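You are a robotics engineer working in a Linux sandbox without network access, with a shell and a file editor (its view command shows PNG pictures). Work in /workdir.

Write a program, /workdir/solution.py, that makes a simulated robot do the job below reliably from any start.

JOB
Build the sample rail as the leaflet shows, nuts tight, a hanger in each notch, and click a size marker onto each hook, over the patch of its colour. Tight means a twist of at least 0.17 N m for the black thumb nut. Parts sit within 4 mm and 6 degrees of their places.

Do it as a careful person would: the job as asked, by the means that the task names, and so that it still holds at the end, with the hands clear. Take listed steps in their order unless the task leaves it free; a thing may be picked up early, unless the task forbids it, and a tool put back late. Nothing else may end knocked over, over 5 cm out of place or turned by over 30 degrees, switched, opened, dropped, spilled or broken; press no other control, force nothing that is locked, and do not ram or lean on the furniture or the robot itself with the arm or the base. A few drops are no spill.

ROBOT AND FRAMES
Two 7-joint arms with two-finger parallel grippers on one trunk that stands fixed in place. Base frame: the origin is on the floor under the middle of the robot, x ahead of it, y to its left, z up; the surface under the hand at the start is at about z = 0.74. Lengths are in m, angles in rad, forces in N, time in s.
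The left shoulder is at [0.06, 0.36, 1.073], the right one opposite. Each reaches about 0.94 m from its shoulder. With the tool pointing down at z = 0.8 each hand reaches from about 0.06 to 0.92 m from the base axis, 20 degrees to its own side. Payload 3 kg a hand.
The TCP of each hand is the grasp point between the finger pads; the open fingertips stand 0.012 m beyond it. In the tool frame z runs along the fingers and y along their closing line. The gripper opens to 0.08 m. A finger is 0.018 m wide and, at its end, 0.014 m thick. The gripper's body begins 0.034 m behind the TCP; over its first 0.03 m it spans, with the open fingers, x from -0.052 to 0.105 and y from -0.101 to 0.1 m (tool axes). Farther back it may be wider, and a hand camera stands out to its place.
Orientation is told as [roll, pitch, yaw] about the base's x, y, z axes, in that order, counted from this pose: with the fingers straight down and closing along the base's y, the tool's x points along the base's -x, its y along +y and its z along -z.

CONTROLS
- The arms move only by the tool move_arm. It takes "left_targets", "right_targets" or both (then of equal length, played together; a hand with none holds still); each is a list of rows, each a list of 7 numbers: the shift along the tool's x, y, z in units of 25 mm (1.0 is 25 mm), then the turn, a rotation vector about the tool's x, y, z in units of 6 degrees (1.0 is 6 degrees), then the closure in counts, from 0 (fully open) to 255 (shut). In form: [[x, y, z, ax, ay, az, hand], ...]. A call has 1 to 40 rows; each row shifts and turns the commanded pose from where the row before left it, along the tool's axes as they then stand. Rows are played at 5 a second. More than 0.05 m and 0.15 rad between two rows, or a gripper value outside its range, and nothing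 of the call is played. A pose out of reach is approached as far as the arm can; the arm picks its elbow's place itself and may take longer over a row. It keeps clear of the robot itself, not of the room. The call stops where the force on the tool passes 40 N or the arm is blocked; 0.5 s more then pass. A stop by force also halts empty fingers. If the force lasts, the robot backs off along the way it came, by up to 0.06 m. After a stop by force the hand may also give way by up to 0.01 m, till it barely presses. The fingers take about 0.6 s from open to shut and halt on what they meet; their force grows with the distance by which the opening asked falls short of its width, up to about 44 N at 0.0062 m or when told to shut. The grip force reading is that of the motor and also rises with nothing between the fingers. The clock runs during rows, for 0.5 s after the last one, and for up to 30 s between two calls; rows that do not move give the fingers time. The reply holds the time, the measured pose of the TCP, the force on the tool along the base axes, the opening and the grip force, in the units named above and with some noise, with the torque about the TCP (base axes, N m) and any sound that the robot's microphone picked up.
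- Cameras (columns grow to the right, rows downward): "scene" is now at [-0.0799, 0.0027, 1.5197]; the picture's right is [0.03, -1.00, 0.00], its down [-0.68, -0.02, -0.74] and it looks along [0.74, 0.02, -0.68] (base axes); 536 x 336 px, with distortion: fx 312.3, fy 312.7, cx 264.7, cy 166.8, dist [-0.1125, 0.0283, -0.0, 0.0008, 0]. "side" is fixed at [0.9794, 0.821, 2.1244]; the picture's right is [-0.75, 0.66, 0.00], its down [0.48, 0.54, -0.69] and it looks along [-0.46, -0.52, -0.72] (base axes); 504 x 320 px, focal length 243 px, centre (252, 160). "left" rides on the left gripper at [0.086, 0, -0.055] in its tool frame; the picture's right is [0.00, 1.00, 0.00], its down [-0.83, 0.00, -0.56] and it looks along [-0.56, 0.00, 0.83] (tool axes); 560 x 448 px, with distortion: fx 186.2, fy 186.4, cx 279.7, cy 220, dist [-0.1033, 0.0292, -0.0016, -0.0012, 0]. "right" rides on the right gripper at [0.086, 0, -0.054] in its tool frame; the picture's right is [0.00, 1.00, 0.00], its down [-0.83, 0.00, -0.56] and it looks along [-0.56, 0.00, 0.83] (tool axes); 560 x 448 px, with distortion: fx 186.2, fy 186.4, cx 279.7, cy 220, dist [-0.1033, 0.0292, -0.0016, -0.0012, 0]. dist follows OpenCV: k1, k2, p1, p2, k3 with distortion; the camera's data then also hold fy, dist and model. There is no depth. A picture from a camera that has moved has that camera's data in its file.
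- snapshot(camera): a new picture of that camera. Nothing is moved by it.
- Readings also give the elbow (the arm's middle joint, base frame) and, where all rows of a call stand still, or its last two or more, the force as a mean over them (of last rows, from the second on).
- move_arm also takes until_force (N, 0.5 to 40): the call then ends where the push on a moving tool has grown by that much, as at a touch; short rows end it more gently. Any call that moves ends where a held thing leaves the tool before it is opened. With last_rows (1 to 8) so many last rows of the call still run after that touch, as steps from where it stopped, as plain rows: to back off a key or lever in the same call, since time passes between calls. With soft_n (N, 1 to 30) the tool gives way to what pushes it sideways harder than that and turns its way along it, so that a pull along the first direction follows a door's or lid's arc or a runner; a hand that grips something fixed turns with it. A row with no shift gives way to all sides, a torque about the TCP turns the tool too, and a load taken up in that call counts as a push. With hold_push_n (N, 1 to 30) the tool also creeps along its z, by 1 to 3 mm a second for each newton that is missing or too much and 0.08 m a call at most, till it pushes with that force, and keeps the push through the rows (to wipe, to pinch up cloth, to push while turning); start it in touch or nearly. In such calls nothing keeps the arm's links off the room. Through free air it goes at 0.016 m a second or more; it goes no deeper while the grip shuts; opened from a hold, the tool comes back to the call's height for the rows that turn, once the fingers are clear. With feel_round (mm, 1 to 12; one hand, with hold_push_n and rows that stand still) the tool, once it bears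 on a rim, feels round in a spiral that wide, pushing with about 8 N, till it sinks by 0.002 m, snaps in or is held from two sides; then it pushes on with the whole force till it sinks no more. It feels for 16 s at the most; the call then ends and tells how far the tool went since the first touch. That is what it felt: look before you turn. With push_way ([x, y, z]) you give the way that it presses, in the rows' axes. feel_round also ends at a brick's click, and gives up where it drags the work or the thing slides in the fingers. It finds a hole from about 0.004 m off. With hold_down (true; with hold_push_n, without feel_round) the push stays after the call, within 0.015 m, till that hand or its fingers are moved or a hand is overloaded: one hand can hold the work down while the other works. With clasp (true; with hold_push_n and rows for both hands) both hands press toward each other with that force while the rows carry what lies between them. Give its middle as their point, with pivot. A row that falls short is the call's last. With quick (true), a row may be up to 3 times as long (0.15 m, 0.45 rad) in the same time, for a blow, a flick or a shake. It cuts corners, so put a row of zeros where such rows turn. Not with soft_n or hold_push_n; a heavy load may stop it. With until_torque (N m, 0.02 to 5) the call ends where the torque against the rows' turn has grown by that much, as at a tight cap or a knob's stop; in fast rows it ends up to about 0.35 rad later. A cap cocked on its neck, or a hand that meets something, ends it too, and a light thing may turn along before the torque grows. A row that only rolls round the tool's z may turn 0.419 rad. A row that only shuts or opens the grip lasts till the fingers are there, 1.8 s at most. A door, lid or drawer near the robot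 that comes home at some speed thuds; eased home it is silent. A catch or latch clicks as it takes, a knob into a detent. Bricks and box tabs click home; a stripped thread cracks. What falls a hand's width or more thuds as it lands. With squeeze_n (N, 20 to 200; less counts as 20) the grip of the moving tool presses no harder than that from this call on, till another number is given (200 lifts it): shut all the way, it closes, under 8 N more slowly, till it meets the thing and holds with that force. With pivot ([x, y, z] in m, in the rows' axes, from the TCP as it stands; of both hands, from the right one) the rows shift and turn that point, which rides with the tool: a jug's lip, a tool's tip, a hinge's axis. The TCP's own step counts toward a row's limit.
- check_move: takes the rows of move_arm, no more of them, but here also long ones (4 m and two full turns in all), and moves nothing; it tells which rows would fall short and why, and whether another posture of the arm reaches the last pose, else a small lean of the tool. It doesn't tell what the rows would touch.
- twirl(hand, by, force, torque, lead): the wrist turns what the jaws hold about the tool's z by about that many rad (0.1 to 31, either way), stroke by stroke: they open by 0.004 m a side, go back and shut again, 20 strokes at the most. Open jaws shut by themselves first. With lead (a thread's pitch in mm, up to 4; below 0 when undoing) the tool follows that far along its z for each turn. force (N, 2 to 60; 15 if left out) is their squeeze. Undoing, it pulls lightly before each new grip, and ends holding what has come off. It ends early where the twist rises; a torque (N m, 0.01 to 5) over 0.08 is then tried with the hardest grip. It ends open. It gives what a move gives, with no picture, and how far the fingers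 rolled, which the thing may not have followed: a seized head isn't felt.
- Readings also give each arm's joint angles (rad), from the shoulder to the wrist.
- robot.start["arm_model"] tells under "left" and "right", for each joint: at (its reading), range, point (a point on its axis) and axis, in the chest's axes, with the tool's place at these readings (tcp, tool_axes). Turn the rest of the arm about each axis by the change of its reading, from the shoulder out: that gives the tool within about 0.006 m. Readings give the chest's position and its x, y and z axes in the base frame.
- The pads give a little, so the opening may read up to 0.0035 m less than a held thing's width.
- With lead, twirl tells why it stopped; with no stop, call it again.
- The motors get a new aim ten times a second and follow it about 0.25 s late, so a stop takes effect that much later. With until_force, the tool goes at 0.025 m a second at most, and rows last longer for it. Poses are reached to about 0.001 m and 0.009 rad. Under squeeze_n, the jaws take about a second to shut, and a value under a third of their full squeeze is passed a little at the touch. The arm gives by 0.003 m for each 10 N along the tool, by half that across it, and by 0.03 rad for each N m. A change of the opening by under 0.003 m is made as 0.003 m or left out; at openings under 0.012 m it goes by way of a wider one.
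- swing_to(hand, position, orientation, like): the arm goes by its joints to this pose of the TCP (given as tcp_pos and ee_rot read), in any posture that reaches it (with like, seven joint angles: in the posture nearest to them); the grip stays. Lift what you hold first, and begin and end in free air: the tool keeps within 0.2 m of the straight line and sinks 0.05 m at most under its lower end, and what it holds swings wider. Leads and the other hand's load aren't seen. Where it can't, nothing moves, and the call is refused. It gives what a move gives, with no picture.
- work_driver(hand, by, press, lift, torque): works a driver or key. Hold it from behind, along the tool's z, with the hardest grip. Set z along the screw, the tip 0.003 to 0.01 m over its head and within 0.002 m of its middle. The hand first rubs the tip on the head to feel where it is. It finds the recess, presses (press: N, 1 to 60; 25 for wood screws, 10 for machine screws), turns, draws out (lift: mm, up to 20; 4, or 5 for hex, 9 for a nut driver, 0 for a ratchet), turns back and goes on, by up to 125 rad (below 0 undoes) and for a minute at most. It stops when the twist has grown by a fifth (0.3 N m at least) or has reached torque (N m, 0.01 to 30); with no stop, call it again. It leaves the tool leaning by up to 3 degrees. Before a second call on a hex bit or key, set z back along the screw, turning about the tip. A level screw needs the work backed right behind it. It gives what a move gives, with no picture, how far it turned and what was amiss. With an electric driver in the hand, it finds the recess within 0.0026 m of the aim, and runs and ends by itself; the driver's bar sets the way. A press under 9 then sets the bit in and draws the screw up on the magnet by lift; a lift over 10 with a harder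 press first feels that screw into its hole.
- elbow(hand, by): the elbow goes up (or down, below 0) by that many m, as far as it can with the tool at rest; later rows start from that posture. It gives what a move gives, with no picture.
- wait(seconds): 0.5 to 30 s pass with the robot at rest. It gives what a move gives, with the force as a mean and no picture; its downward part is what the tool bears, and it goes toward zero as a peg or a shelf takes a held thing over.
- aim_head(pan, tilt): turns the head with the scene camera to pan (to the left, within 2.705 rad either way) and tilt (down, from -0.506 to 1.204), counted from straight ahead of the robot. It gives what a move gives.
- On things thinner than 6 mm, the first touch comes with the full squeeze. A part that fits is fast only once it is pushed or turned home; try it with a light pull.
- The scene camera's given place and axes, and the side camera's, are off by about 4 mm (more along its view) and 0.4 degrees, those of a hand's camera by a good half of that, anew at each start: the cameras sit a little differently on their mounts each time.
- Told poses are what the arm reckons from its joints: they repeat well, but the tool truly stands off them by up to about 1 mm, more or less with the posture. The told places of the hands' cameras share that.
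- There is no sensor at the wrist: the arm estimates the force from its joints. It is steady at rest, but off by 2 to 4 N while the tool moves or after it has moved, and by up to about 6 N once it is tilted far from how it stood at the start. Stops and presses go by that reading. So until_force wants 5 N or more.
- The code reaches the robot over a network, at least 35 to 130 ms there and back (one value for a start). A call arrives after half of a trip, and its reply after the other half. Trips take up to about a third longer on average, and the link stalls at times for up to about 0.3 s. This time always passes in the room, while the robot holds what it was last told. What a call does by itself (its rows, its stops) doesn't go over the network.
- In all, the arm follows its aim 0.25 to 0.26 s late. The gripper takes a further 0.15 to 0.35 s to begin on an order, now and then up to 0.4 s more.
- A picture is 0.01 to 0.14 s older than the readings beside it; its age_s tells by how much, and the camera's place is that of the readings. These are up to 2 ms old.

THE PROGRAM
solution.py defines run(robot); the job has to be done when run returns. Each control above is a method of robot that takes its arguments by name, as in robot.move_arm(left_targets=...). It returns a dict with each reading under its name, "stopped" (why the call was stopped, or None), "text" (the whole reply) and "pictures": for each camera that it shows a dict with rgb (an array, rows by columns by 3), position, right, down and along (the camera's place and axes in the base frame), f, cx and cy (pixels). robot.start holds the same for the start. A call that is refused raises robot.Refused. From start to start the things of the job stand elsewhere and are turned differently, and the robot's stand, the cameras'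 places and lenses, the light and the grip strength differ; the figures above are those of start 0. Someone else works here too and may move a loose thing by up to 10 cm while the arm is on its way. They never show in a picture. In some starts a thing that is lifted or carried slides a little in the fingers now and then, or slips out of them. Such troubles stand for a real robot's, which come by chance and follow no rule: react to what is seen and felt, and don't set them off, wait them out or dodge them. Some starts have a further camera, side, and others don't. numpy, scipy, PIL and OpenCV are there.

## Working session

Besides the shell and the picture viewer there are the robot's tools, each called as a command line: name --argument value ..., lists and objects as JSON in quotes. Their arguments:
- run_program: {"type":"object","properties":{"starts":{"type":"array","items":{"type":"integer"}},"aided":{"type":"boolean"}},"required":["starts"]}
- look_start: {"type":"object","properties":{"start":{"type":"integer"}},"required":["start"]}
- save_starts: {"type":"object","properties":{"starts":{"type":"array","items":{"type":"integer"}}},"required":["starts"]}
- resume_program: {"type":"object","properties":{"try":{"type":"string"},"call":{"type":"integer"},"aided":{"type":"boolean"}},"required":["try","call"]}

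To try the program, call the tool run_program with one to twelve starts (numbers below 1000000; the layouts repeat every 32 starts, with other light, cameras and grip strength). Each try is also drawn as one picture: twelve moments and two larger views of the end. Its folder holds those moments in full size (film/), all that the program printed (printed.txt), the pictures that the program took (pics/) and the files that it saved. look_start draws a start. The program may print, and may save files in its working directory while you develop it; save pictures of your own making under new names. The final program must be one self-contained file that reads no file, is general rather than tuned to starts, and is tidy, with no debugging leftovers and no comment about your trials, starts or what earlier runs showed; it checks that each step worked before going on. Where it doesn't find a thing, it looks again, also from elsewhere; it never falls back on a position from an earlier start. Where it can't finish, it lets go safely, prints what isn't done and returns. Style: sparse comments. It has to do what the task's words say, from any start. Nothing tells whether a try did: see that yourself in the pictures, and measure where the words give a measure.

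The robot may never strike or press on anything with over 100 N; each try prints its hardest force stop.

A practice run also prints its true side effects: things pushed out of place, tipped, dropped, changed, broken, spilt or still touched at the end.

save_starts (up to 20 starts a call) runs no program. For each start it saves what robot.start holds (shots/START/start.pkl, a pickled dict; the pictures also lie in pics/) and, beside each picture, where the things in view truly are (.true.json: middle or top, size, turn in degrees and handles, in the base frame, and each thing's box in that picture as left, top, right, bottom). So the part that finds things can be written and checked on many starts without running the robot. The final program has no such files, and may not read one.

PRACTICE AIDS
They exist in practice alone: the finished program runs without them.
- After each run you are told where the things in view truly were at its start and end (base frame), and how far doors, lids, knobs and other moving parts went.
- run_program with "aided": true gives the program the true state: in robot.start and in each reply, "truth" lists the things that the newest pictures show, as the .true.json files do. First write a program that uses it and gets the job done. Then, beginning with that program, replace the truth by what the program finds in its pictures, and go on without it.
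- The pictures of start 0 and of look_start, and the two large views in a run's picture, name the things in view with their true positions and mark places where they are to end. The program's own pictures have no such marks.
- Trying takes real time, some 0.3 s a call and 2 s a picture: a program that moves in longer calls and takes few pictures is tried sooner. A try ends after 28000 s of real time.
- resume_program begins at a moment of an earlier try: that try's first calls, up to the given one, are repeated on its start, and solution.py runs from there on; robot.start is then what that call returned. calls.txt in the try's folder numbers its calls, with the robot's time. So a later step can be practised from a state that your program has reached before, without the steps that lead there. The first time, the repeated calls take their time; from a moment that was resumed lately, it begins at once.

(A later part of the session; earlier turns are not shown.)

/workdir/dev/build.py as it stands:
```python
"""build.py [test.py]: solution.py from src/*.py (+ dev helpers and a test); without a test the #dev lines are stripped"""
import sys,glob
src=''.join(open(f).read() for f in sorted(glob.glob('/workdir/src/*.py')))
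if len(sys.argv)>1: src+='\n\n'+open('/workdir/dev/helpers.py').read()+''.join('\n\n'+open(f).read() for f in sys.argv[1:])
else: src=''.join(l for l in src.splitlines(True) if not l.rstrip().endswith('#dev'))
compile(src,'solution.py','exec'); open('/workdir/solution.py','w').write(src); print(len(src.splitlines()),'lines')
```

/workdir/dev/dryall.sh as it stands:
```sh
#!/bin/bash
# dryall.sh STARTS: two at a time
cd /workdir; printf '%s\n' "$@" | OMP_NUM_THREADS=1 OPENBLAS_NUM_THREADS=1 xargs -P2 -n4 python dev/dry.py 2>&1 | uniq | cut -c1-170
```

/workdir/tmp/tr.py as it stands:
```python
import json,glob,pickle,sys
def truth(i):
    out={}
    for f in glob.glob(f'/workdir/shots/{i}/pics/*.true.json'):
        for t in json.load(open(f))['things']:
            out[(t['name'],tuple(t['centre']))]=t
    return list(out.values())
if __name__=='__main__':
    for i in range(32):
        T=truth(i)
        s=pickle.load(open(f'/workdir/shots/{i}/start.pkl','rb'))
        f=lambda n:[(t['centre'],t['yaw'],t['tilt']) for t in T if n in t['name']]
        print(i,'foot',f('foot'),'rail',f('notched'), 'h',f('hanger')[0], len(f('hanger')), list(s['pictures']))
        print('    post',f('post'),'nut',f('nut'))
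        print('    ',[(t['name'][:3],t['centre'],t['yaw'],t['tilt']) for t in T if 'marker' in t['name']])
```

```bash
cd /workdir && cp -r src tmp/src_bak_ctx12 && cat dev/smoke.py | head -40 && python dev/smoke.py 40 2>&1 | tail -5; python dev/build.py; grep -n "#dev\|open(\|pickle\|truth" solution.py | head; (time timeout 560 dev/dryall.sh 0 5 9 13 17 21 25 29) 2>&1 | tail -30
```

```text
"""runs solution.py against a kinematic dummy (pictures never change): catches plain Python errors"""
import pickle,runpy,os,json,numpy as np,sys
from scipy.spatial.transform import Rotation as R
os.makedirs('/workdir/tmp/smoke',exist_ok=True); os.chdir('/workdir/tmp/smoke')
D=np.diag([-1.,1,-1])
class Robot:
    class Refused(Exception): pass
    def __init__(s):
        s.start=pickle.load(open('/workdir/shots/0/start.pkl','rb')); s.r={k:v for k,v in s.start.items() if k!='pictures'}; s.r.update(text='',stopped=None); s.n=0
        s.r['truth']=json.load(open('/workdir/shots/0/pics/000_scene.true.json'))['things']
    def rep(s,**k):
        s.n+=1; s.r['time']+=1
        if s.n>int(sys.argv[1] if sys.argv[1:] else 60): raise s.Refused('enough')
        return dict(s.r,**k)
    def move_arm(s,**k):
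        for h in('left','right'):
            for row in k.get(h+'_targets',[]):
                M=R.from_euler('xyz',s.r[h+'_ee_rot']).as_matrix()@D
                s.r[h+'_tcp_pos']=(np.array(s.r[h+'_tcp_pos'])+M@np.array(row[:3])*.025).tolist()
                s.r[h+'_ee_rot']=R.from_matrix(M@R.from_rotvec(np.radians(row[3:6])*6).as_matrix()@D).as_euler('xyz').tolist()
                s.r[h+'_finger_gap']=.08*(1-row[6]/255)
        return s.rep()
    def snapshot(s,camera): return s.rep(pictures={camera:s.start['pictures'][camera]})
    def wait(s,seconds): return s.rep()
runpy.run_path('/workdir/solution.py')['run'](Robot())
if os.path.exists('log.txt'): print(''.join(l[:160]+'\n'*(len(l)>160) for l in open('log.txt').readlines()[-8:]))
  File "/workdir/solution.py", line 816, in call
    raise Trouble(f'{name} was refused: {refusal}') from refusal
<run_path>.Trouble: move_arm was refused: enough


2218 lines
795:    def open(self, gap=OPEN, **options):
1332:            arm.open()
1409:        arm.open(grip.opening)
1421:        arm.open(0, squeeze_n=200)
1423:            arm.open(grip.opening)
1536:        arm.open(opening)
1596:                arm.open(0)
1630:            arm.open()
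1968:        arm.open(opening)
2131:        arm.open()
Traceback (most recent call last):
  File "/workdir/dev/dry.py", line 119, in <module>
    N.clear(); TOP.clear(); LOG.clear(); t0=time.process_time(); job=make(i); job.build(); F=job.scene.the('foot').pose
                                                                              ~~~~~~~~~^^
  File "/workdir/tmp/all.py", line 1830, in build
    self.perform(step)
    ~~~~~~~~~~~~^^^^^^
  File "/workdir/dev/dry.py", line 41, in <lambda>
    old=getattr(cls,name); setattr(cls,name,lambda self,*a,**k:f(old,self,*a,**k))
                                                               ~^^^^^^^^^^^^^^^^^
  File "/workdir/dev/dry.py", line 115, in _
    old(s,step)
    ~~~^^^^^^^^
  File "/workdir/tmp/all.py", line 1816, in perform
    self.done[step] = work(*step[1:])
                      ~~~~^^^^^^^^^^^
  File "/workdir/tmp/all.py", line 2138, in mark
    self.accept(arm, marker, seat())
    ~~~~~~~~~~~^^^^^^^^^^^^^^^^^^^^^
  File "/workdir/tmp/all.py", line 1861, in accept
    tinted = thing.shape is not MARKER or any(view.shows(thing.name, apply(seat, MARKER.corners / 2)) > 0.4 for view in views)
                                          ~~~^^^^^^^^^^^^^^^^^^^^^^^^^^^^^^^^^^^^^^^^^^^^^^^^^^^^^^^^^^^^^^^^^^^^^^^^^^^^^^^^^
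  File "/workdir/tmp/all.py", line 1861, in <genexpr>
    tinted = thing.shape is not MARKER or any(view.shows(thing.name, apply(seat, MARKER.corners / 2)) > 0.4 for view in views)
                                              ^^^^^^^^^^
AttributeError: 'types.SimpleNamespace' object has no attribute 'shows'

real	1m43.353s
user	3m1.557s
sys	0m0.276s
```

```bash
cd /workdir && grep -n "SimpleNamespace" dev/dry.py; sed -n 1780,1900p solution.py; echo ......; tail -60 solution.py
```

```text
32:Arm.look=lambda s:types.SimpleNamespace(tool=s.pose,blocks=[])
    """Grips on the bar, the shoulders and the neck of a fallen hanger, as deep as what lies under it allows."""
    def depth(point):
        place = apply(hanger.pose, np.multiply(point, MM))
        return np.clip((place[2] - TABLE - scene.support(place + ring(24, 0) * MM).max()) / MM - 3, 2.5, 6)

    members = [([(x, 0, -112.5) for x in (0, -40, 40, -70, 70)], Z, 7), ([(-7.5, 0, -38)], unit((0.93, 0, 0.37)), 10.5),
               *(([(side * 55, 0, -69), (side * 85, 0, -79.5)], unit((side * 0.34, 0, 0.94)), 10) for side in (-1, 1))]
    return [grip for points, across, width in members for point in points
            for grip in bar_grips(hanger, [(point, abs(point[0]) / 100)], [(across, width), (Y, 7)], depth(point),
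                                  tilts(-30, 50, 20), skews=(0, -18, 18, -35, 35))]


class Job(Worker):
    """The steps of the leaflet. `done` holds the part of each finished step."""

    def __init__(self, robot):
        super().__init__(robot)
        self.done = {}

    def to_do(self):
        notches = range(6)
        if ('rail',) in self.done:
            notches = sorted(notches, key=lambda k: self.notch(k)[1, 3])
        steps = [('foot',), *(('post', n) for n in SOCKETS), ('rail',), *((kind, n) for n in SOCKETS for kind in ('nut', 'tight nut')),
                 *(('hanger', k) for k in notches), *(('marker', k) for k in notches), ('review',)]
        return [step for step in steps if step not in self.done]

    def perform(self, step):
        work = {'foot': self.place_foot, 'post': self.set_post, 'rail': self.lay_rail, 'nut': self.set_nut,
                'tight nut': self.tighten, 'hanger': self.hang, 'marker': self.mark, 'review': self.review}[step[0]]
        self.done[step] = work(*step[1:])
        self.scene.expected = None

    def build(self):
        """Works through the steps. After any trouble it clears the hands and surveys the table anew."""
        troubles, lost_track = collections.Counter(), True
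        while self.to_do():
            step = self.to_do()[0]
            if step[0] == 'marker':
                step = min((s for s in self.to_do() if s[0] == 'marker'), key=lambda s: troubles[s] // 2)
            try:
                if lost_track:
                    self.recover()
                    self.survey()
                self.perform(step)
                self.failed, lost_track = [], False
            except Trouble as trouble:
                print(*step, '-', trouble)
                if not any(arm.held and arm.gap < 1 * MM for arm in self.body.arms):
                    self.failed.append(self.bound_for)
                troubles[step], lost_track = troubles[step] + 1, True
                if troubles[step] == TRIES:
                    return
                if isinstance(trouble, Missing) and trouble.thing.built:
                    self.done = {s: part for s, part in self.done.items() if part is not trouble.thing}
                for thing in self.scene.things:
                    thing.built &= thing in self.done.values()

    def fetch(self, name, seat):
        """The handiest loose part of that name, with the nearer arm."""
        def cost(thing):
            failures = sum(np.linalg.norm(f[:2, 3] - thing.centre[:2]) < 0.03 for f in self.failed)
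            return np.linalg.norm(thing.centre - seat[:3, 3]) + 0.3 * (thing.stands + failures)

        if not self.scene.loose(name):
            raise Trouble(f'no {name} is to be seen')
        thing = min(self.scene.loose(name), key=cost)
        return thing, self.body.nearer_arm(thing.centre)

    def accept(self, arm, thing, seat, within=4 * MM):
        """Counts a part as built if it is seen in its seat, at a glance or from two sides."""
        thing.built, place, needed = True, apply(seat, thing.shape.middle), 0.52 if thing.shape is RAIL else 0.33
        for sides in ((), (35, -35)):
            thing.pose = seat
            views = [self.look_at(arm, seat[:3, 3] if thing.shape is HANGER else place, turned) for turned in sides] or [arm.look()]
            tinted = thing.shape is not MARKER or any(view.shows(thing.name, apply(seat, MARKER.corners / 2)) > 0.4 for view in views)
            if tinted and self.scene.refine(thing, views, 2) > needed and (np.abs(thing.centre - place) < within).all():
                return thing
        raise Missing(thing)

    def found_seated(self, name, shape, seat):
        """A part that was lost may sit in its seat already."""
        self.scene.expected = Thing(name, shape, seat)
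        near = [t for t in self.scene.loose(name) if np.linalg.norm(t.centre - self.scene.expected.centre) < 10 * MM]
        if near or self.scene.lacks(name):
            thing = Thing(name, shape, seat)
            self.scene.things = [t for t in self.scene.things if t not in near] + [thing]
            try:
                return self.accept(self.body.nearer_arm(thing.centre), thing, seat)
            except Missing:
                self.scene.things = self.scene.things[:-1] + near
        return None

    def deliver(self, arm, goal, seat, entry):
        thing = arm.held
        self.travel(arm, shift(z=entry + 20 * MM) @ goal @ inv(arm.hold))
        self.check_hold(arm)
        self.insert(arm, goal, entry)
        self.release(arm, 60 * MM)
        return self.accept(arm, thing, seat)

    def place_foot(self):
        foot = self.scene.the('foot')
        floorplan = Floorplan(self.scene, self.body.arms)
        for _ in range(40):
            moves, _ = floorplan.plan(foot.pose)
            if not moves:
                return foot
            self.walk(foot, *moves[0])
        raise Trouble('the foot does not come into place')

    def walk(self, foot, end, drive, angle):
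        """Lifts one end of the foot a little by its socket and moves it."""
        socket, others = np.array([end * SOCKET_X, 0, SOCKET_TOP]), self.scene.others(foot)
        grips = [grip for axis, cost in ((X, not drive), (Y, 2 * bool(drive)))
                 for grip in bar_grips(foot, [(socket / MM, cost)], [(axis, 27)], 23, [(t, abs(t) / 30) for t in (0, -15, 15, -28, 28)])]
        for share in (1, 0.6, 0.3):
            way, options = foot_way(foot.pose, end, share * drive, share * angle), []
            for arm, grip in itertools.product(self.body.arms, grips):
                tools = [pose @ inv(foot.pose) @ grip.pose for pose in (*way[::4], way[-1])]
                if np.abs(np.diff([arm.lean_and_spin(tool)[1] for tool in tools])).max() < 1:
......
            if arm.move(shift(z=-np.clip(missing / 2.5, 1, 2.5) * MM) @ arm.aim, rest=1):
                break
        arm.move(arm.pose, step=5 * MM)

    def nudge(self, arm, place, yaw, opening, gap):
        """Centres and squares a part between the fingers, which do not squeeze it."""
        yaw = min(yaw, yaw + np.pi, key=lambda yaw: self.awkwardness(arm, [tool_pose(place, yaw)])[0])
        self.straddle(arm, place, yaw, opening)
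        arm.open(gap)
        arm.open(opening)
        self.move(arm, self.lifted(arm, arm.aim), step=20 * MM)

    def straighten(self, number):
        """Centres a nut over its socket. Returns whether it was off."""
        foot, nut = self.scene.the('foot'), self.done['nut', number]
        arm = self.body.nearer_arm(nut.centre)
        self.scene.refine(foot, self.inspect(arm, nut, back=45 * MM))
        along, across, height = apply(inv(foot.pose), nut.centre)
        if abs(across) < 1.3 * MM:
            return False
        self.nudge(arm, apply(foot.pose, (along, -np.sign(across) * MM, height)), heading(foot.pose[:3, 0]), 38 * MM, 26 * MM)
        return True

    def square_up(self, arm, number):
        """Looks whether a hanger and its marker sit as they should, and squares them in the notch if need be."""
        seat = self.notch(number)
        for allowance in (1, 1.4, 1.8, 2):
            self.look_at(arm, seat[:3, 3], 0)
            off = inv(seat) @ self.accept(arm, self.done['hanger', number], seat, 7 * MM).pose
            self.accept(arm, self.done['marker', number], seat @ shift(z=MARKER_SEAT), 7 * MM)
            if abs(off[1, 3]) < allowance * 1.7 * MM and abs(heading(off[:3, 0])) < allowance * 2.5 * DEG:
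                return
            self.nudge(arm, apply(seat, Z * MARKER_SEAT), heading(seat[:3, 0]), 27 * MM, 16 * MM)
        raise Trouble('a hanger does not sit square')

    def review(self):
        """Sets the posts upright and checks all hangers and markers."""
        for _ in range(3):
            if not sum(map(self.straighten, SOCKETS)):
                break
        rail = self.done['rail',]
        first, second = (self.done['nut', number].centre for number in SOCKETS)
        rail.pose = flat(*(first + second)[:2] / 2, RAIL_HEIGHT, heading(second - first))
        arm = self.body.nearer_arm(rail.centre)
        self.inspect(arm, rail, back=0.08)
        for number in range(6):
            self.square_up(arm, number)


def run(robot):
    job = Job(robot)
    job.build()
    for _ in range(3):
        try:
            job.recover()
            break
        except Trouble as trouble:
            print('Clearing the hands -', trouble)
    if job.to_do():
        print('Not done:', ', '.join(' '.join(map(str, step)) for step in job.to_do()))
```

```bash
cd /workdir && sed -i 's/types.SimpleNamespace(tool=s.pose,blocks=\[\])/types.SimpleNamespace(tool=s.pose,blocks=[],shows=lambda *a:1)/' dev/dry.py && python dev/smoke.py 40 2>&1 | tail -40; ls -la solution.py; tail -3 solution.py
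```

```text
foot - the foot is not between the pads
foot - move_arm was refused: enough
foot - move_arm was refused: enough
foot - move_arm was refused: enough
foot - move_arm was refused: enough
foot - move_arm was refused: enough
foot - move_arm was refused: enough
foot - move_arm was refused: enough
foot - move_arm was refused: enough
foot - move_arm was refused: enough
foot - move_arm was refused: enough
foot - move_arm was refused: enough
Clearing the hands - move_arm was refused: enough
Clearing the hands - move_arm was refused: enough
Clearing the hands - move_arm was refused: enough
Not done: foot, post 1, post 2, rail, nut 1, tight nut 1, nut 2, tight nut 2, hanger 0, hanger 1, hanger 2, hanger 3, hanger 4, hanger 5, marker 0, marker 1, marker 2, marker 3, marker 4, marker 5, review
    old=getattr(cls,name); setattr(cls,name,lambda self,*a,**k:f(old,self,*a,**k))
                                                               ~^^^^^^^^^^^^^^^^^
  File "/workdir/solution.py", line 2247, in _
    r=old(self,name,**k); CALLS[0]+=1; PICS[0]+=name=='snapshot'
  File "/workdir/solution.py", line 816, in call
    raise Trouble(f'{name} was refused: {refusal}') from refusal
<run_path>.Trouble: move_arm was refused: enough


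-rw-r--r-- 1 agent agent 117547 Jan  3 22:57 solution.py
            print('Clearing the hands -', trouble)
    if job.to_do():
        print('Not done:', ', '.join(' '.join(map(str, step)) for step in job.to_do()))
```

```bash
cd /workdir && rm -f tmp/smoke/log.txt && (timeout 500 dev/dryall.sh 0 5 9 13 17 21 25 29) 2>&1 | tail -30; python dev/build.py; md5sum solution.py; cp solution.py tmp/solution_v1.py
```

```text
2218 lines
b2ce3509dd45142ad57f7a0ecb48d984  solution.py
```

```bash
cd /workdir && pkill -f dev/dry.py; sed -n 100,130p dev/dry.py; (OMP_NUM_THREADS=1 OPENBLAS_NUM_THREADS=1 timeout 280 python -u dev/dry.py 0 > tmp/dry0.txt 2>&1 &  OMP_NUM_THREADS=1 OPENBLAS_NUM_THREADS=1 timeout 280 python -u dev/dry.py 25 > tmp/dry25.txt 2>&1 ; wait); cat tmp/dry0.txt tmp/dry25.txt
```

```text
            p=B@flat(rng.uniform(-.15,.15),rng.uniform(-.09,-.03),0,rng.uniform(0,7))@shift(z=-TABLE)@resting(*((NUT,np.eye(4)) if n=='nut' else (MARKER,LYING[RAIL][1])),BOARD_TOP)
            if clearance([(MARKER,shift(z=.02)@p)],[(t.shape,shift(z=.02)@t.pose) for t in S.things if t.name!='board'])>.012: A(n,NUT if n=='nut' else MARKER,p)
    return job
@wrapm(Worker,'look_at')
def _(old,s,arm,point,turned,back=.055):
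    try: return old(s,arm,point,turned,back)
    except Trouble:
        if V[0]:
            p=frame(point,rot(Z*heading(point-arm.chain.shoulder)))@tool_pose(Z*back,turned*DEG); room,q,f=arm.chain.solve([p])
            print('  look',ftool(arm,p),room,q,s.awkwardness(arm,[p]),clearance(arm.pieces(p),s.obstacles(arm)),clearance([(FOREARM,f[0])],s.obstacles(arm)))
        raise
TRIES=G['TRIES']=3
@wrapm(Job,'perform')
def _(old,s,step):
    if V[0]: print('==',*step)
    old(s,step)
if __name__=='__main__':
    V[0]='v' in sys.argv
    for i in [int(a) for a in sys.argv[1:] if a!='v']:
        N.clear(); TOP.clear(); LOG.clear(); t0=time.process_time(); job=make(i); job.build(); F=job.scene.the('foot').pose
        low=[t[1] for t in TOP if t[0]]
        print(i,'left',job.to_do()[:1],'n',N['foot'],sum(N.values())-N['foot'],'foot',np.round(F[:2,3],2),round(heading(F[:3,0])/DEG),'top',round(max(low,default=0),2),f't{job.body.readings["time"]:.0f} cpu{time.process_time()-t0:.0f}',LOG[:1],flush=True)
        if not job.to_do(): pickle.dump({'things':[(t.name,t.pose,t.built) for t in job.scene.things]},open(f'/workdir/tmp/dry{i}.pkl','wb'))
def why(s,thing,grips,goals,also=()):
    S=s.scene; print(' why',thing.name,show(thing.pose),len(grips)); C=collections.Counter()
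    for arm in s.body.arms:
        aw=s.awkwardness(arm,[g.pose for g in grips]) if grips else []
        for g,a in zip(grips,aw):
            if a==np.inf: C[arm.side,'pick reach']+=1; continue
            c=[(clearance(gripper(g.pose,g.opening),[(t.shape,t.pose)]),t.name) for t in S.things if t is not thing]; c=min(c)
            if c[0]<-.0005: C[arm.side,'pick hits','table' if clearance(gripper(g.pose,g.opening),[(NUT,shift(z=3))])<=c[0] else c[1]]+=1; C['best']=max(C.get('best',-99),round(c[0]*1e3,1)); continue
0 left [] n 9 23 foot [0.7  0.06] 122 top 0.82 t1041 cpu126 []
25 left [] n 1 27 foot [0.65 0.01] 86 top 0.82 t988 cpu175 []
```

run_program --starts '[600,601,602,603,604,605,606,607,608,609,610,611]' --aided false

```text
start 600: the program ran to its end; ended at 1925 s after 893 calls; force stops 0; side effects: none; picture: runs/050_start600/film.png
truly, at the start (base frame, m): rail foot middle [0.735, -0.018, 0.759], turned 88.0 degrees; rail post middle [0.713, -0.3, 0.765], turned -90.0 degrees; rail post middle [0.713, -0.348, 0.765], turned -90.0 degrees; notched rail middle [0.755, -0.252, 0.765], turned 0.0 degrees; small hanger middle [0.77, 0.388, 0.812], turned -2.0 degrees; small hanger middle [0.769, 0.352, 0.812], turned -2.0 degrees; small hanger middle [0.767, 0.316, 0.812], turned -2.0 degrees; small hanger middle [0.766, 0.28, 0.812], turned -2.0 degrees; small hanger middle [0.764, 0.244, 0.812], turned -2.0 degrees; small hanger middle [0.763, 0.208, 0.812], turned -2.0 degrees; black thumb nut middle [0.896, -0.297, 0.754], turned -7.0 degrees; black thumb nut middle [0.836, -0.35, 0.754], turned -17.0 degrees; yellow size marker middle [0.782, -0.433, 0.756], turned 94.0 degrees; orange size marker middle [0.585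, -0.339, 0.754], turned -168.0 degrees; red size marker middle [0.833, -0.432, 0.756], turned -178.0 degrees; purple size marker middle [0.674, -0.405, 0.758], turned 0.0 degrees
truly, at the end (base frame, m): rail foot middle [0.655, -0.005, 0.759], turned 88.0 degrees; rail post middle [0.649, -0.153, 0.842], turned -4.0 degrees; rail post middle [0.662, 0.144, 0.842], turned -3.0 degrees; notched rail middle [0.656, -0.004, 0.918], turned 88.0 degrees; small hanger middle [0.66, 0.097, 0.873], turned 177.0 degrees; small hanger middle [0.658, 0.056, 0.873], turned 178.0 degrees; small hanger middle [0.657, 0.017, 0.873], turned 178.0 degrees; small hanger middle [0.655, -0.025, 0.873], turned 178.0 degrees; small hanger middle [0.654, -0.064, 0.873], turned 178.0 degrees; small hanger middle [0.652, -0.105, 0.873], turned 178.0 degrees; black thumb nut middle [0.662, 0.145, 0.929], turned 33.0 degrees; black thumb nut middle [0.65, -0.153, 0.929], turned -3.0 degrees; yellow size marker middle [0.653, -0.105, 0.94], turned -1.0 degrees; orange size marker middle [0.654, -0.064, 0.94], turned 178.0 degrees; red size marker middle [0.656, -0.025, 0.94], turned 178.0 degrees; purple size marker middle [0.657, 0.017, 0.94], turned -2.0 degrees
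marker 2 - something is in the way to the red

start 601: the program ran to its end; ended at 1752 s after 861 calls; force stops 0; side effects: none; picture: runs/050_start601/film.png
truly, at the start (base frame, m): rail foot middle [0.65, 0.039, 0.759], turned 86.0 degrees; rail post middle [0.713, -0.25, 0.765], turned -90.0 degrees; rail post middle [0.713, -0.298, 0.765], turned -90.0 degrees; notched rail middle [0.755, -0.202, 0.765], turned 0.0 degrees; small hanger middle [0.779, 0.464, 0.812], turned -18.0 degrees; small hanger middle [0.768, 0.429, 0.812], turned -18.0 degrees; small hanger middle [0.756, 0.395, 0.812], turned -18.0 degrees; small hanger middle [0.745, 0.361, 0.812], turned -18.0 degrees; small hanger middle [0.734, 0.327, 0.812], turned -18.0 degrees; small hanger middle [0.722, 0.293, 0.812], turned -18.0 degrees; black thumb nut middle [0.865, -0.248, 0.754], turned 180.0 degrees; black thumb nut middle [0.865, -0.302, 0.754], turned 180.0 degrees; yellow size marker middle [0.734, -0.409, 0.75], turned 7.0 degrees; orange size marker middle [0.926, -0.372, 0.754], turned 108.0 degrees; red size marker middle [0.836, -0.355, 0.758], turned 0.0 degrees; purple size marker middle [0.674, -0.355, 0.758], turned 0.0 degrees
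truly, at the end (base frame, m): rail foot middle [0.659, 0.012, 0.759], turned 90.0 degrees; rail post middle [0.659, -0.136, 0.842], turned -1.0 degrees; rail post middle [0.66, 0.161, 0.842], turned -1.0 degrees; notched rail middle [0.66, 0.012, 0.918], turned 90.0 degrees; small hanger middle [0.659, 0.113, 0.873], turned -180.0 degrees; small hanger middle [0.66, 0.074, 0.873], turned -180.0 degrees; small hanger middle [0.659, 0.032, 0.873], turned 180.0 degrees; small hanger middle [0.66, -0.006, 0.873], turned 180.0 degrees; small hanger middle [0.66, -0.047, 0.873], turned -180.0 degrees; small hanger middle [0.66, -0.086, 0.873], turned -179.0 degrees; black thumb nut middle [0.659, -0.136, 0.929], turned 132.0 degrees; black thumb nut middle [0.66, 0.161, 0.929], turned -127.0 degrees; yellow size marker middle [0.66, -0.086, 0.94], turned 1.0 degrees; orange size marker middle [0.66, -0.047, 0.94], turned -180.0 degrees; red size marker middle [0.66, -0.006, 0.94], turned 0.0 degrees; purple size marker middle [0.66, 0.032, 0.94], turned 0.0 degrees
truly, parts that move: dispatch carton front flap turns from -90 (shut) to 60 (open) degrees: 6 at the start, 6 to 6 on the way, 6 at the end

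start 602: the program ran to its end; ended at 2457 s after 1204 calls; force stops 0; side effects: none; picture: runs/050_start602/film.png
truly, at the start (base frame, m): rail foot middle [0.751, 0.003, 0.759], turned -44.0 degrees; rail post middle [0.734, -0.295, 0.765], turned -93.0 degrees; rail post middle [0.731, -0.342, 0.765], turned -93.0 degrees; notched rail middle [0.778, -0.249, 0.765], turned -3.0 degrees; small hanger middle [0.731, 0.403, 0.812], turned -6.0 degrees; small hanger middle [0.727, 0.367, 0.812], turned -6.0 degrees; small hanger middle [0.724, 0.331, 0.812], turned -6.0 degrees; small hanger middle [0.72, 0.295, 0.812], turned -6.0 degrees; small hanger middle [0.716, 0.259, 0.812], turned -6.0 degrees; small hanger middle [0.712, 0.224, 0.812], turned -6.0 degrees; black thumb nut middle [0.885, -0.301, 0.754], turned 177.0 degrees; black thumb nut middle [0.882, -0.355, 0.754], turned 177.0 degrees; yellow size marker middle [0.801, -0.447, 0.752], turned 146.0 degrees; orange size marker middle [0.613, -0.414, 0.756], turned 18.0 degrees; red size marker middle [0.85, -0.406, 0.758], turned -3.0 degrees; purple size marker middle [0.731, -0.443, 0.751], turned 4.0 degrees
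truly, at the end (base frame, m): rail foot middle [0.643, -0.005, 0.759], turned 87.0 degrees; rail post middle [0.635, -0.153, 0.842], turned -5.0 degrees; rail post middle [0.651, 0.143, 0.842], turned -95.0 degrees; notched rail middle [0.643, -0.004, 0.918], turned 87.0 degrees; small hanger middle [0.647, 0.094, 0.872], turned 177.0 degrees; small hanger middle [0.646, 0.055, 0.872], turned 177.0 degrees; small hanger middle [0.644, 0.014, 0.872], turned 177.0 degrees; small hanger middle [0.642, -0.026, 0.872], turned 177.0 degrees; small hanger middle [0.64, -0.065, 0.872], turned 178.0 degrees; small hanger middle [0.638, -0.105, 0.872], turned 177.0 degrees; black thumb nut middle [0.635, -0.153, 0.929], turned 129.0 degrees; black thumb nut middle [0.651, 0.143, 0.929], turned -109.0 degrees; yellow size marker middle [0.638, -0.105, 0.94], turned -3.0 degrees; orange size marker middle [0.64, -0.065, 0.94], turned 178.0 degrees; red size marker middle [0.642, -0.026, 0.94], turned -3.0 degrees; purple size marker middle [0.644, 0.014, 0.94], turned -3.0 degrees
foot - the foot did not follow
hanger 4 - the left arm was stopped: stopped in row 3 (left hand): the held thing left the tool; the commanded pose is now the measured one
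marker 5 - the right arm was stopped: stopped in row 14 (right hand): the held thing left the tool; the commanded pose is now the measured one

start 603: the program ran to its end; ended at 1941 s after 924 calls; force stops 0; side effects: none; picture: runs/050_start603/film.png
truly, at the start (base frame, m): rail foot middle [0.744, 0.056, 0.759], turned 147.0 degrees; rail post middle [0.713, -0.25, 0.765], turned -90.0 degrees; rail post middle [0.713, -0.298, 0.765], turned -90.0 degrees; notched rail middle [0.755, -0.202, 0.765], turned 0.0 degrees; small hanger middle [0.731, 0.451, 0.812], turned -12.0 degrees; small hanger middle [0.724, 0.416, 0.812], turned -12.0 degrees; small hanger middle [0.716, 0.38, 0.812], turned -12.0 degrees; small hanger middle [0.709, 0.345, 0.812], turned -12.0 degrees; small hanger middle [0.701, 0.31, 0.812], turned -12.0 degrees; small hanger middle [0.694, 0.275, 0.812], turned -12.0 degrees; black thumb nut middle [0.837, -0.243, 0.754], turned 37.0 degrees; black thumb nut middle [0.875, -0.394, 0.748], turned -132.0 degrees; yellow size marker middle [0.725, -0.337, 0.756], turned 168.0 degrees; orange size marker middle [0.622, -0.339, 0.756], turned -130.0 degrees; red size marker middle [0.799, -0.365, 0.756], turned -40.0 degrees; purple size marker middle [0.674, -0.355, 0.758], turned 0.0 degrees
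truly, at the end (base frame, m): rail foot middle [0.66, 0.023, 0.759], turned 104.0 degrees; rail post middle [0.696, -0.121, 0.842], turned 12.0 degrees; rail post middle [0.625, 0.166, 0.842], turned 12.0 degrees; notched rail middle [0.66, 0.023, 0.918], turned 104.0 degrees; small hanger middle [0.636, 0.121, 0.872], turned -166.0 degrees; small hanger middle [0.646, 0.082, 0.872], turned -166.0 degrees; small hanger middle [0.655, 0.043, 0.872], turned -166.0 degrees; small hanger middle [0.665, 0.004, 0.872], turned -166.0 degrees; small hanger middle [0.675, -0.035, 0.872], turned -166.0 degrees; small hanger middle [0.685, -0.074, 0.872], turned -166.0 degrees; black thumb nut middle [0.696, -0.121, 0.929], turned -8.0 degrees; black thumb nut middle [0.625, 0.166, 0.929], turned -86.0 degrees; yellow size marker middle [0.685, -0.074, 0.94], turned -166.0 degrees; orange size marker middle [0.675, -0.035, 0.94], turned -166.0 degrees; red size marker middle [0.665, 0.004, 0.94], turned 14.0 degrees; purple size marker middle [0.655, 0.043, 0.94], turned 14.0 degrees
marker 0 - the yellow is not where it should be

start 604: the program ran to its end; ended at 2205 s after 1083 calls; force stops 0; side effects: none; picture: runs/050_start604/film.png
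truly, at the start (base frame, m): rail foot middle [0.737, -0.097, 0.759], turned -39.0 degrees; rail post middle [0.713, -0.35, 0.765], turned -90.0 degrees; rail post middle [0.713, -0.398, 0.765], turned -90.0 degrees; notched rail middle [0.755, -0.302, 0.765], turned 0.0 degrees; small hanger middle [0.746, 0.367, 0.812], turned 19.0 degrees; small hanger middle [0.758, 0.333, 0.812], turned 19.0 degrees; small hanger middle [0.77, 0.299, 0.812], turned 19.0 degrees; small hanger middle [0.782, 0.265, 0.812], turned 19.0 degrees; small hanger middle [0.794, 0.231, 0.812], turned 19.0 degrees; small hanger middle [0.806, 0.197, 0.812], turned 19.0 degrees; black thumb nut middle [0.833, -0.348, 0.754], turned 10.0 degrees; black thumb nut middle [0.881, -0.422, 0.754], turned 162.0 degrees; yellow size marker middle [0.742, -0.435, 0.756], turned -21.0 degrees; orange size marker middle [0.619, -0.476, 0.756], turned 89.0 degrees; red size marker middle [0.896, -0.364, 0.756], turned 47.0 degrees; purple size marker middle [0.814, -0.477, 0.756], turned 2.0 degrees
truly, at the end (base frame, m): rail foot middle [0.657, -0.043, 0.759], turned 83.0 degrees; rail post middle [0.638, -0.19, 0.842], turned -9.0 degrees; rail post middle [0.676, 0.104, 0.842], turned -9.0 degrees; notched rail middle [0.656, -0.043, 0.918], turned 83.0 degrees; small hanger middle [0.669, 0.055, 0.872], turned 173.0 degrees; small hanger middle [0.664, 0.016, 0.872], turned 173.0 degrees; small hanger middle [0.66, -0.024, 0.872], turned 173.0 degrees; small hanger middle [0.655, -0.063, 0.872], turned 173.0 degrees; small hanger middle [0.649, -0.105, 0.872], turned 173.0 degrees; small hanger middle [0.644, -0.142, 0.872], turned 173.0 degrees; black thumb nut middle [0.637, -0.189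, 0.929], turned -39.0 degrees; black thumb nut middle [0.675, 0.104, 0.929], turned -156.0 degrees; yellow size marker middle [0.644, -0.142, 0.94], turned -7.0 degrees; orange size marker middle [0.649, -0.105, 0.94], turned 173.0 degrees; red size marker middle [0.654, -0.063, 0.94], turned 173.0 degrees; purple size marker middle [0.659, -0.024, 0.94], turned -6.0 degrees
marker 3 - the purple is not where it should be

start 605: the program ran to its end; ended at 2105 s after 1057 calls; force stops 1, the hardest at 40 N; side effects: none; picture: runs/050_start605/film.png
truly, at the start (base frame, m): rail foot middle [0.722, 0.036, 0.759], turned -66.0 degrees; rail post middle [0.701, -0.241, 0.765], turned -91.0 degrees; rail post middle [0.7, -0.289, 0.765], turned -91.0 degrees; notched rail middle [0.743, -0.193, 0.765], turned -1.0 degrees; small hanger middle [0.763, 0.449, 0.812], turned -9.0 degrees; small hanger middle [0.758, 0.414, 0.812], turned -9.0 degrees; small hanger middle [0.752, 0.378, 0.812], turned -9.0 degrees; small hanger middle [0.746, 0.343, 0.812], turned -9.0 degrees; small hanger middle [0.741, 0.307, 0.812], turned -9.0 degrees; small hanger middle [0.735, 0.272, 0.812], turned -9.0 degrees; yellow size marker middle [0.768, -0.346, 0.758], turned -1.0 degrees; orange size marker middle [0.597, -0.362, 0.756], turned 43.0 degrees; red size marker middle [0.822, -0.347, 0.758], turned -1.0 degrees; purple size marker middle [0.66, -0.345, 0.758], turned -1.0 degrees; blue size marker middle [0.876, -0.348, 0.758], turned -1.0 degrees; green size marker middle [0.842, -0.395, 0.748], turned 160.0 degrees
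truly, at the end (base frame, m): rail foot middle [0.666, 0.045, 0.759], turned 90.0 degrees; rail post middle [0.666, -0.103, 0.842], turned -2.0 degrees; rail post middle [0.667, 0.193, 0.842], turned -2.0 degrees; notched rail middle [0.666, 0.046, 0.918], turned 90.0 degrees; small hanger middle [0.666, 0.145, 0.872], turned -180.0 degrees; small hanger middle [0.667, 0.106, 0.872], turned 180.0 degrees; small hanger middle [0.666, 0.064, 0.872], turned 180.0 degrees; small hanger middle [0.666, 0.024, 0.872], turned -179.0 degrees; small hanger middle [0.667, -0.015, 0.872], turned -180.0 degrees; small hanger middle [0.667, -0.056, 0.872], turned 180.0 degrees; black thumb nut middle [0.666, -0.103, 0.929], turned 102.0 degrees; black thumb nut middle [0.667, 0.193, 0.929], turned -59.0 degrees; yellow size marker middle [0.667, -0.056, 0.94], turned 0.0 degrees; orange size marker middle [0.667, -0.015, 0.94], turned 0.0 degrees; red size marker middle [0.666, 0.024, 0.94], turned 1.0 degrees; purple size marker middle [0.666, 0.064, 0.94], turned 0.0 degrees
rail - the right arm was stopped: stopped in row 6 (right hand): the held thing left the tool; the commanded pose is now the measured one
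nut 2 - the nut is not where it should be

start 606: the program ran to its end; ended at 1759 s after 869 calls; force stops 0; side effects: none; picture: runs/050_start606/film.png
truly, at the start (base frame, m): rail foot middle [0.754, 0.007, 0.759], turned 152.0 degrees; rail post middle [0.713, -0.25, 0.765], turned -90.0 degrees; rail post middle [0.713, -0.298, 0.765], turned -90.0 degrees; notched rail middle [0.755, -0.202, 0.765], turned 0.0 degrees; small hanger middle [0.746, 0.468, 0.812], turned 15.0 degrees; small hanger middle [0.755, 0.433, 0.812], turned 15.0 degrees; small hanger middle [0.764, 0.398, 0.812], turned 15.0 degrees; small hanger middle [0.773, 0.363, 0.812], turned 15.0 degrees; small hanger middle [0.782, 0.328, 0.812], turned 15.0 degrees; small hanger middle [0.791, 0.293, 0.812], turned 15.0 degrees; black thumb nut middle [0.739, -0.342, 0.754], turned -23.0 degrees; black thumb nut middle [0.875, -0.243, 0.754], turned 70.0 degrees; yellow size marker middle [0.782, -0.355, 0.758], turned 0.0 degrees; orange size marker middle [0.603, -0.356, 0.756], turned 47.0 degrees; red size marker middle [0.836, -0.355, 0.758], turned 0.0 degrees; purple size marker middle [0.653, -0.341, 0.756], turned -161.0 degrees
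truly, at the end (base frame, m): rail foot middle [0.665, 0.031, 0.759], turned 88.0 degrees; rail post middle [0.659, -0.117, 0.842], turned -4.0 degrees; rail post middle [0.671, 0.179, 0.842], turned -4.0 degrees; notched rail middle [0.664, 0.032, 0.918], turned 88.0 degrees; small hanger middle [0.668, 0.132, 0.872], turned 178.0 degrees; small hanger middle [0.667, 0.091, 0.872], turned 178.0 degrees; small hanger middle [0.665, 0.051, 0.872], turned 177.0 degrees; small hanger middle [0.663, 0.013, 0.872], turned 178.0 degrees; small hanger middle [0.661, -0.029, 0.872], turned 178.0 degrees; small hanger middle [0.659, -0.068, 0.872], turned 177.0 degrees; black thumb nut middle [0.671, 0.179, 0.929], turned 22.0 degrees; black thumb nut middle [0.659, -0.117, 0.929], turned 85.0 degrees; yellow size marker middle [0.659, -0.068, 0.94], turned -3.0 degrees; orange size marker middle [0.661, -0.029, 0.94], turned -3.0 degrees; red size marker middle [0.663, 0.013, 0.94], turned -2.0 degrees; purple size marker middle [0.665, 0.051, 0.94], turned 177.0 degrees

start 607: the program ran to its end; ended at 2612 s after 1140 calls; force stops 2, the hardest at 40 N; side effects: none; picture: runs/050_start607/film.png
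truly, at the start (base frame, m): rail foot middle [0.836, 0.034, 0.759], turned 73.0 degrees; rail post middle [0.713, -0.25, 0.765], turned -90.0 degrees; rail post middle [0.713, -0.298, 0.765], turned -90.0 degrees; notched rail middle [0.755, -0.202, 0.765], turned 0.0 degrees; small hanger middle [0.764, 0.46, 0.812], turned 10.0 degrees; small hanger middle [0.77, 0.424, 0.812], turned 10.0 degrees; small hanger middle [0.777, 0.389, 0.812], turned 10.0 degrees; small hanger middle [0.783, 0.354, 0.812], turned 10.0 degrees; small hanger middle [0.789, 0.318, 0.812], turned 10.0 degrees; small hanger middle [0.795, 0.283, 0.812], turned 10.0 degrees; black thumb nut middle [0.865, -0.248, 0.754], turned 180.0 degrees; black thumb nut middle [0.865, -0.302, 0.754], turned 180.0 degrees; yellow size marker middle [0.632, -0.355, 0.756], turned 126.0 degrees; orange size marker middle [0.57, -0.327, 0.75], turned -74.0 degrees; red size marker middle [0.859, -0.398, 0.752], turned -81.0 degrees; purple size marker middle [0.711, -0.377, 0.756], turned -142.0 degrees
truly, at the end (base frame, m): rail foot middle [0.646, 0.051, 0.759], turned 88.0 degrees; rail post middle [0.64, -0.097, 0.842], turned -4.0 degrees; rail post middle [0.652, 0.199, 0.842], turned -3.0 degrees; notched rail middle [0.647, 0.051, 0.918], turned 88.0 degrees; small hanger middle [0.651, 0.151, 0.872], turned 178.0 degrees; small hanger middle [0.65, 0.11, 0.872], turned 178.0 degrees; small hanger middle [0.648, 0.07, 0.872], turned 178.0 degrees; small hanger middle [0.647, 0.03, 0.872], turned 178.0 degrees; small hanger middle [0.645, -0.008, 0.872], turned 178.0 degrees; small hanger middle [0.644, -0.049, 0.872], turned 178.0 degrees; black thumb nut middle [0.641, -0.097, 0.929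], turned -141.0 degrees; black thumb nut middle [0.653, 0.2, 0.929], turned -126.0 degrees; yellow size marker middle [0.644, -0.049, 0.94], turned 178.0 degrees; orange size marker middle [0.645, -0.008, 0.94], turned -2.0 degrees; red size marker middle [0.647, 0.03, 0.94], turned 178.0 degrees; purple size marker middle [0.648, 0.07, 0.94], turned 178.0 degrees
hanger 1 - the left arm was stopped: stopped in row 24 (left hand): the held thing left the tool; the commanded pose is now the measured one
hanger 1 - no grip on the hanger will do
hanger 1 - the hanger slipped out
hanger 1 - the hanger is not between the pads
hanger 1 - the hanger is not between the pads
hanger 1 - the hanger is not between the pads
hanger 1 - the hanger is not between the pads
hanger 1 - the hanger is not between the pads
hanger 2 - the left arm was stopped: stopped in row 3 (left hand): the held thing left the tool; the commanded pose is now the measured one

start 608: the program ran to its end; ended at 1478 s after 568 calls; force stops 0; side effects: none; picture: runs/050_start608/film.png
truly, at the start (base frame, m): rail foot middle [0.762, 0.08, 0.759], turned 147.0 degrees; rail post middle [0.713, -0.25, 0.765], turned -90.0 degrees; rail post middle [0.713, -0.298, 0.765], turned -90.0 degrees; notched rail middle [0.731, -0.137, 0.749], turned -1.0 degrees; small hanger middle [0.734, 0.453, 0.812], turned 1.0 degrees; small hanger middle [0.734, 0.417, 0.812], turned 1.0 degrees; small hanger middle [0.735, 0.381, 0.812], turned 1.0 degrees; small hanger middle [0.736, 0.345, 0.812], turned 1.0 degrees; small hanger middle [0.737, 0.309, 0.812], turned 1.0 degrees; small hanger middle [0.738, 0.273, 0.812], turned 1.0 degrees; black thumb nut middle [0.832, -0.273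, 0.754], turned -174.0 degrees; black thumb nut middle [0.85, -0.321, 0.754], turned -88.0 degrees; yellow size marker middle [0.897, -0.314, 0.756], turned 62.0 degrees; orange size marker middle [0.62, -0.355, 0.758], turned 0.0 degrees; red size marker middle [0.808, -0.382, 0.756], turned -32.0 degrees; purple size marker middle [0.68, -0.369, 0.756], turned -45.0 degrees
truly, at the end (base frame, m): rail foot middle [0.703, 0.061, 0.759], turned 121.0 degrees; rail post middle [0.778, -0.067, 0.842], turned -149.0 degrees; rail post middle [0.627, 0.188, 0.842], turned 31.0 degrees; notched rail middle [0.778, -0.154, 0.749], turned -1.0 degrees; small hanger middle [0.734, 0.453, 0.812], turned 1.0 degrees; small hanger middle [0.734, 0.417, 0.812], turned 1.0 degrees; small hanger middle [0.735, 0.381, 0.812], turned 1.0 degrees; small hanger middle [0.736, 0.345, 0.812], turned 1.0 degrees; small hanger middle [0.737, 0.309, 0.812], turned 1.0 degrees; small hanger middle [0.738, 0.273, 0.812], turned 1.0 degrees; black thumb nut middle [0.832, -0.273, 0.754], turned -174.0 degrees; black thumb nut middle [0.85, -0.321, 0.754], turned -88.0 degrees; yellow size marker middle [0.897, -0.314, 0.756], turned 62.0 degrees; orange size marker middle [0.62, -0.355, 0.758], turned 0.0 degrees; red size marker middle [0.808, -0.382, 0.756], turned -32.0 degrees; purple size marker middle [0.68, -0.369, 0.756], turned -45.0 degrees
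rail - something is in the way to the rail
rail - no grip on the rail will do
rail - no grip on the rail will do
rail - no grip on the rail will do
rail - no grip on the rail will do
rail - no grip on the rail will do
rail - no grip on the rail will do
rail - no grip on the rail will do
rail - no grip on the rail will do
rail - no grip on the rail will do
rail - no grip on the rail will do
rail - no grip on the rail will do
Not done: rail, nut 1, tight nut 1, nut 2, tight nut 2, hanger 0, hanger 1, hanger 2, hanger 3, hanger 4, hanger 5, marker 0, marker 1, marker 2, marker 3, marker 4, marker 5, review

start 609: the program ran to its end; ended at 1776 s after 837 calls; force stops 0; side effects: none; picture: runs/050_start609/film.png
truly, at the start (base frame, m): rail foot middle [0.753, -0.047, 0.759], turned -15.0 degrees; rail post middle [0.709, -0.244, 0.765], turned -90.0 degrees; rail post middle [0.709, -0.292, 0.765], turned -90.0 degrees; notched rail middle [0.751, -0.196, 0.765], turned 0.0 degrees; small hanger middle [0.813, 0.435, 0.812], turned -14.0 degrees; small hanger middle [0.804, 0.4, 0.812], turned -14.0 degrees; small hanger middle [0.796, 0.365, 0.812], turned -14.0 degrees; small hanger middle [0.787, 0.33, 0.812], turned -14.0 degrees; small hanger middle [0.778, 0.295, 0.812], turned -14.0 degrees; small hanger middle [0.77, 0.26, 0.812], turned -14.0 degrees; black thumb nut middle [0.876, -0.369, 0.754], turned -130.0 degrees; black thumb nut middle [0.861, -0.296, 0.754], turned 180.0 degrees; yellow size marker middle [0.778, -0.349, 0.758], turned 0.0 degrees; orange size marker middle [0.587, -0.288, 0.756], turned -139.0 degrees; red size marker middle [0.832, -0.349, 0.758], turned 0.0 degrees; purple size marker middle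 [0.67, -0.349, 0.758], turned 0.0 degrees
truly, at the end (base frame, m): rail foot middle [0.656, 0.05, 0.759], turned 93.0 degrees; rail post middle [0.664, -0.097, 0.842], turned 2.0 degrees; rail post middle [0.648, 0.198, 0.842], turned 2.0 degrees; notched rail middle [0.654, 0.05, 0.918], turned 93.0 degrees; small hanger middle [0.649, 0.151, 0.872], turned -176.0 degrees; small hanger middle [0.65, 0.111, 0.872], turned -177.0 degrees; small hanger middle [0.654, 0.07, 0.872], turned -177.0 degrees; small hanger middle [0.656, 0.031, 0.872], turned -177.0 degrees; small hanger middle [0.658, -0.01, 0.872], turned -177.0 degrees; small hanger middle [0.661, -0.051, 0.872], turned -176.0 degrees; black thumb nut middle [0.648, 0.197, 0.929], turned -75.0 degrees; black thumb nut middle [0.664, -0.097, 0.929], turned -168.0 degrees; yellow size marker middle [0.661, -0.051, 0.94], turned 4.0 degrees; orange size marker middle [0.658, -0.01, 0.94], turned -177.0 degrees; red size marker middle [0.656, 0.031, 0.94], turned 3.0 degrees; purple size marker middle [0.654, 0.07, 0.94], turned 4.0 degrees
hanger 0 - the hanger is not between the pads

start 610: the program ran to its end; ended at 1766 s after 879 calls; force stops 0; side effects: none; picture: runs/050_start610/film.png
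truly, at the start (base frame, m): rail foot middle [0.72, 0.043, 0.759], turned -88.0 degrees; rail post middle [0.752, -0.251, 0.765], turned -92.0 degrees; rail post middle [0.75, -0.299, 0.765], turned -92.0 degrees; notched rail middle [0.795, -0.204, 0.765], turned -2.0 degrees; small hanger middle [0.829, 0.453, 0.812], turned -10.0 degrees; small hanger middle [0.823, 0.417, 0.812], turned -10.0 degrees; small hanger middle [0.816, 0.382, 0.812], turned -10.0 degrees; small hanger middle [0.81, 0.346, 0.812], turned -10.0 degrees; small hanger middle [0.803, 0.311, 0.812], turned -10.0 degrees; small hanger middle [0.797, 0.276, 0.812], turned -10.0 degrees; black thumb nut middle [0.904, -0.253, 0.754], turned 178.0 degrees; black thumb nut middle [0.807, -0.385, 0.754], turned -18.0 degrees; yellow size marker middle [0.8, -0.339, 0.756], turned -90.0 degrees; orange size marker middle [0.631, -0.304, 0.756], turned 37.0 degrees; red size marker middle [0.871, -0.359, 0.758], turned -2.0 degrees; purple size marker middle [0.768, -0.41, 0.75], turned -162.0 degrees
truly, at the end (base frame, m): rail foot middle [0.7, 0.041, 0.759], turned -80.0 degrees; rail post middle [0.675, 0.187, 0.842], turned 8.0 degrees; rail post middle [0.724, -0.105, 0.842], turned 8.0 degrees; notched rail middle [0.7, 0.041, 0.918], turned 100.0 degrees; small hanger middle [0.683, 0.141, 0.872], turned 10.0 degrees; small hanger middle [0.69, 0.101, 0.872], turned 10.0 degrees; small hanger middle [0.697, 0.062, 0.872], turned 10.0 degrees; small hanger middle [0.704, 0.022, 0.872], turned 10.0 degrees; small hanger middle [0.711, -0.017, 0.872], turned 10.0 degrees; small hanger middle [0.718, -0.058, 0.872], turned 10.0 degrees; black thumb nut middle [0.675, 0.187, 0.929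], turned -165.0 degrees; black thumb nut middle [0.724, -0.105, 0.929], turned 51.0 degrees; yellow size marker middle [0.683, 0.141, 0.94], turned -170.0 degrees; orange size marker middle [0.69, 0.101, 0.94], turned 10.0 degrees; red size marker middle [0.697, 0.062, 0.94], turned 10.0 degrees; purple size marker middle [0.704, 0.022, 0.94], turned 10.0 degrees

start 611: the program ran to its end; ended at 2329 s after 1106 calls; force stops 0; side effects: none; picture: runs/050_start611/film.png
truly, at the start (base frame, m): rail foot middle [0.78, 0.029, 0.759], turned 147.0 degrees; rail post middle [0.763, -0.25, 0.765], turned -90.0 degrees; rail post middle [0.763, -0.298, 0.765], turned -90.0 degrees; notched rail middle [0.836, -0.199, 0.765], turned 0.0 degrees; small hanger middle [0.745, 0.435, 0.812], turned -1.0 degrees; small hanger middle [0.745, 0.399, 0.812], turned -1.0 degrees; small hanger middle [0.744, 0.363, 0.812], turned -1.0 degrees; small hanger middle [0.744, 0.327, 0.812], turned -1.0 degrees; small hanger middle [0.743, 0.291, 0.812], turned -1.0 degrees; small hanger middle [0.743, 0.255, 0.812], turned -1.0 degrees; black thumb nut middle [0.933, -0.383, 0.754], turned -8.0 degrees; black thumb nut middle [0.777, -0.335, 0.754], turned 94.0 degrees; yellow size marker middle [0.797, -0.38, 0.756], turned -110.0 degrees; orange size marker middle [0.616, -0.375, 0.75], turned -64.0 degrees; red size marker middle [0.886, -0.355, 0.758], turned 0.0 degrees; purple size marker middle [0.724, -0.355, 0.758], turned 0.0 degrees
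truly, at the end (base frame, m): rail foot middle [0.675, 0.027, 0.759], turned 90.0 degrees; rail post middle [0.676, -0.121, 0.842], turned -1.0 degrees; rail post middle [0.675, 0.175, 0.842], turned -91.0 degrees; notched rail middle [0.674, 0.027, 0.918], turned 90.0 degrees; small hanger middle [0.673, 0.127, 0.872], turned -179.0 degrees; small hanger middle [0.674, 0.088, 0.872], turned -179.0 degrees; small hanger middle [0.673, 0.046, 0.872], turned -180.0 degrees; small hanger middle [0.675, 0.007, 0.872], turned -180.0 degrees; small hanger middle [0.675, -0.032, 0.872], turned -179.0 degrees; small hanger middle [0.675, -0.073, 0.872], turned -179.0 degrees; black thumb nut middle [0.676, -0.121, 0.929], turned 6.0 degrees; black thumb nut middle [0.675, 0.175, 0.929], turned 176.0 degrees; yellow size marker middle [0.675, -0.073, 0.94], turned -179.0 degrees; orange size marker middle [0.675, -0.032, 0.94], turned 2.0 degrees; red size marker middle [0.675, 0.007, 0.94], turned 0.0 degrees; purple size marker middle [0.673, 0.046, 0.94], turned 0.0 degrees
foot - the foot did not follow
hanger 0 - the left arm was stopped: stopped in row 37 (left hand): the held thing left the tool; the commanded pose is now the measured one
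hanger 5 - the left arm was stopped: stopped in row 14 (left hand): the held thing left the tool; the commanded pose is now the measured one
```

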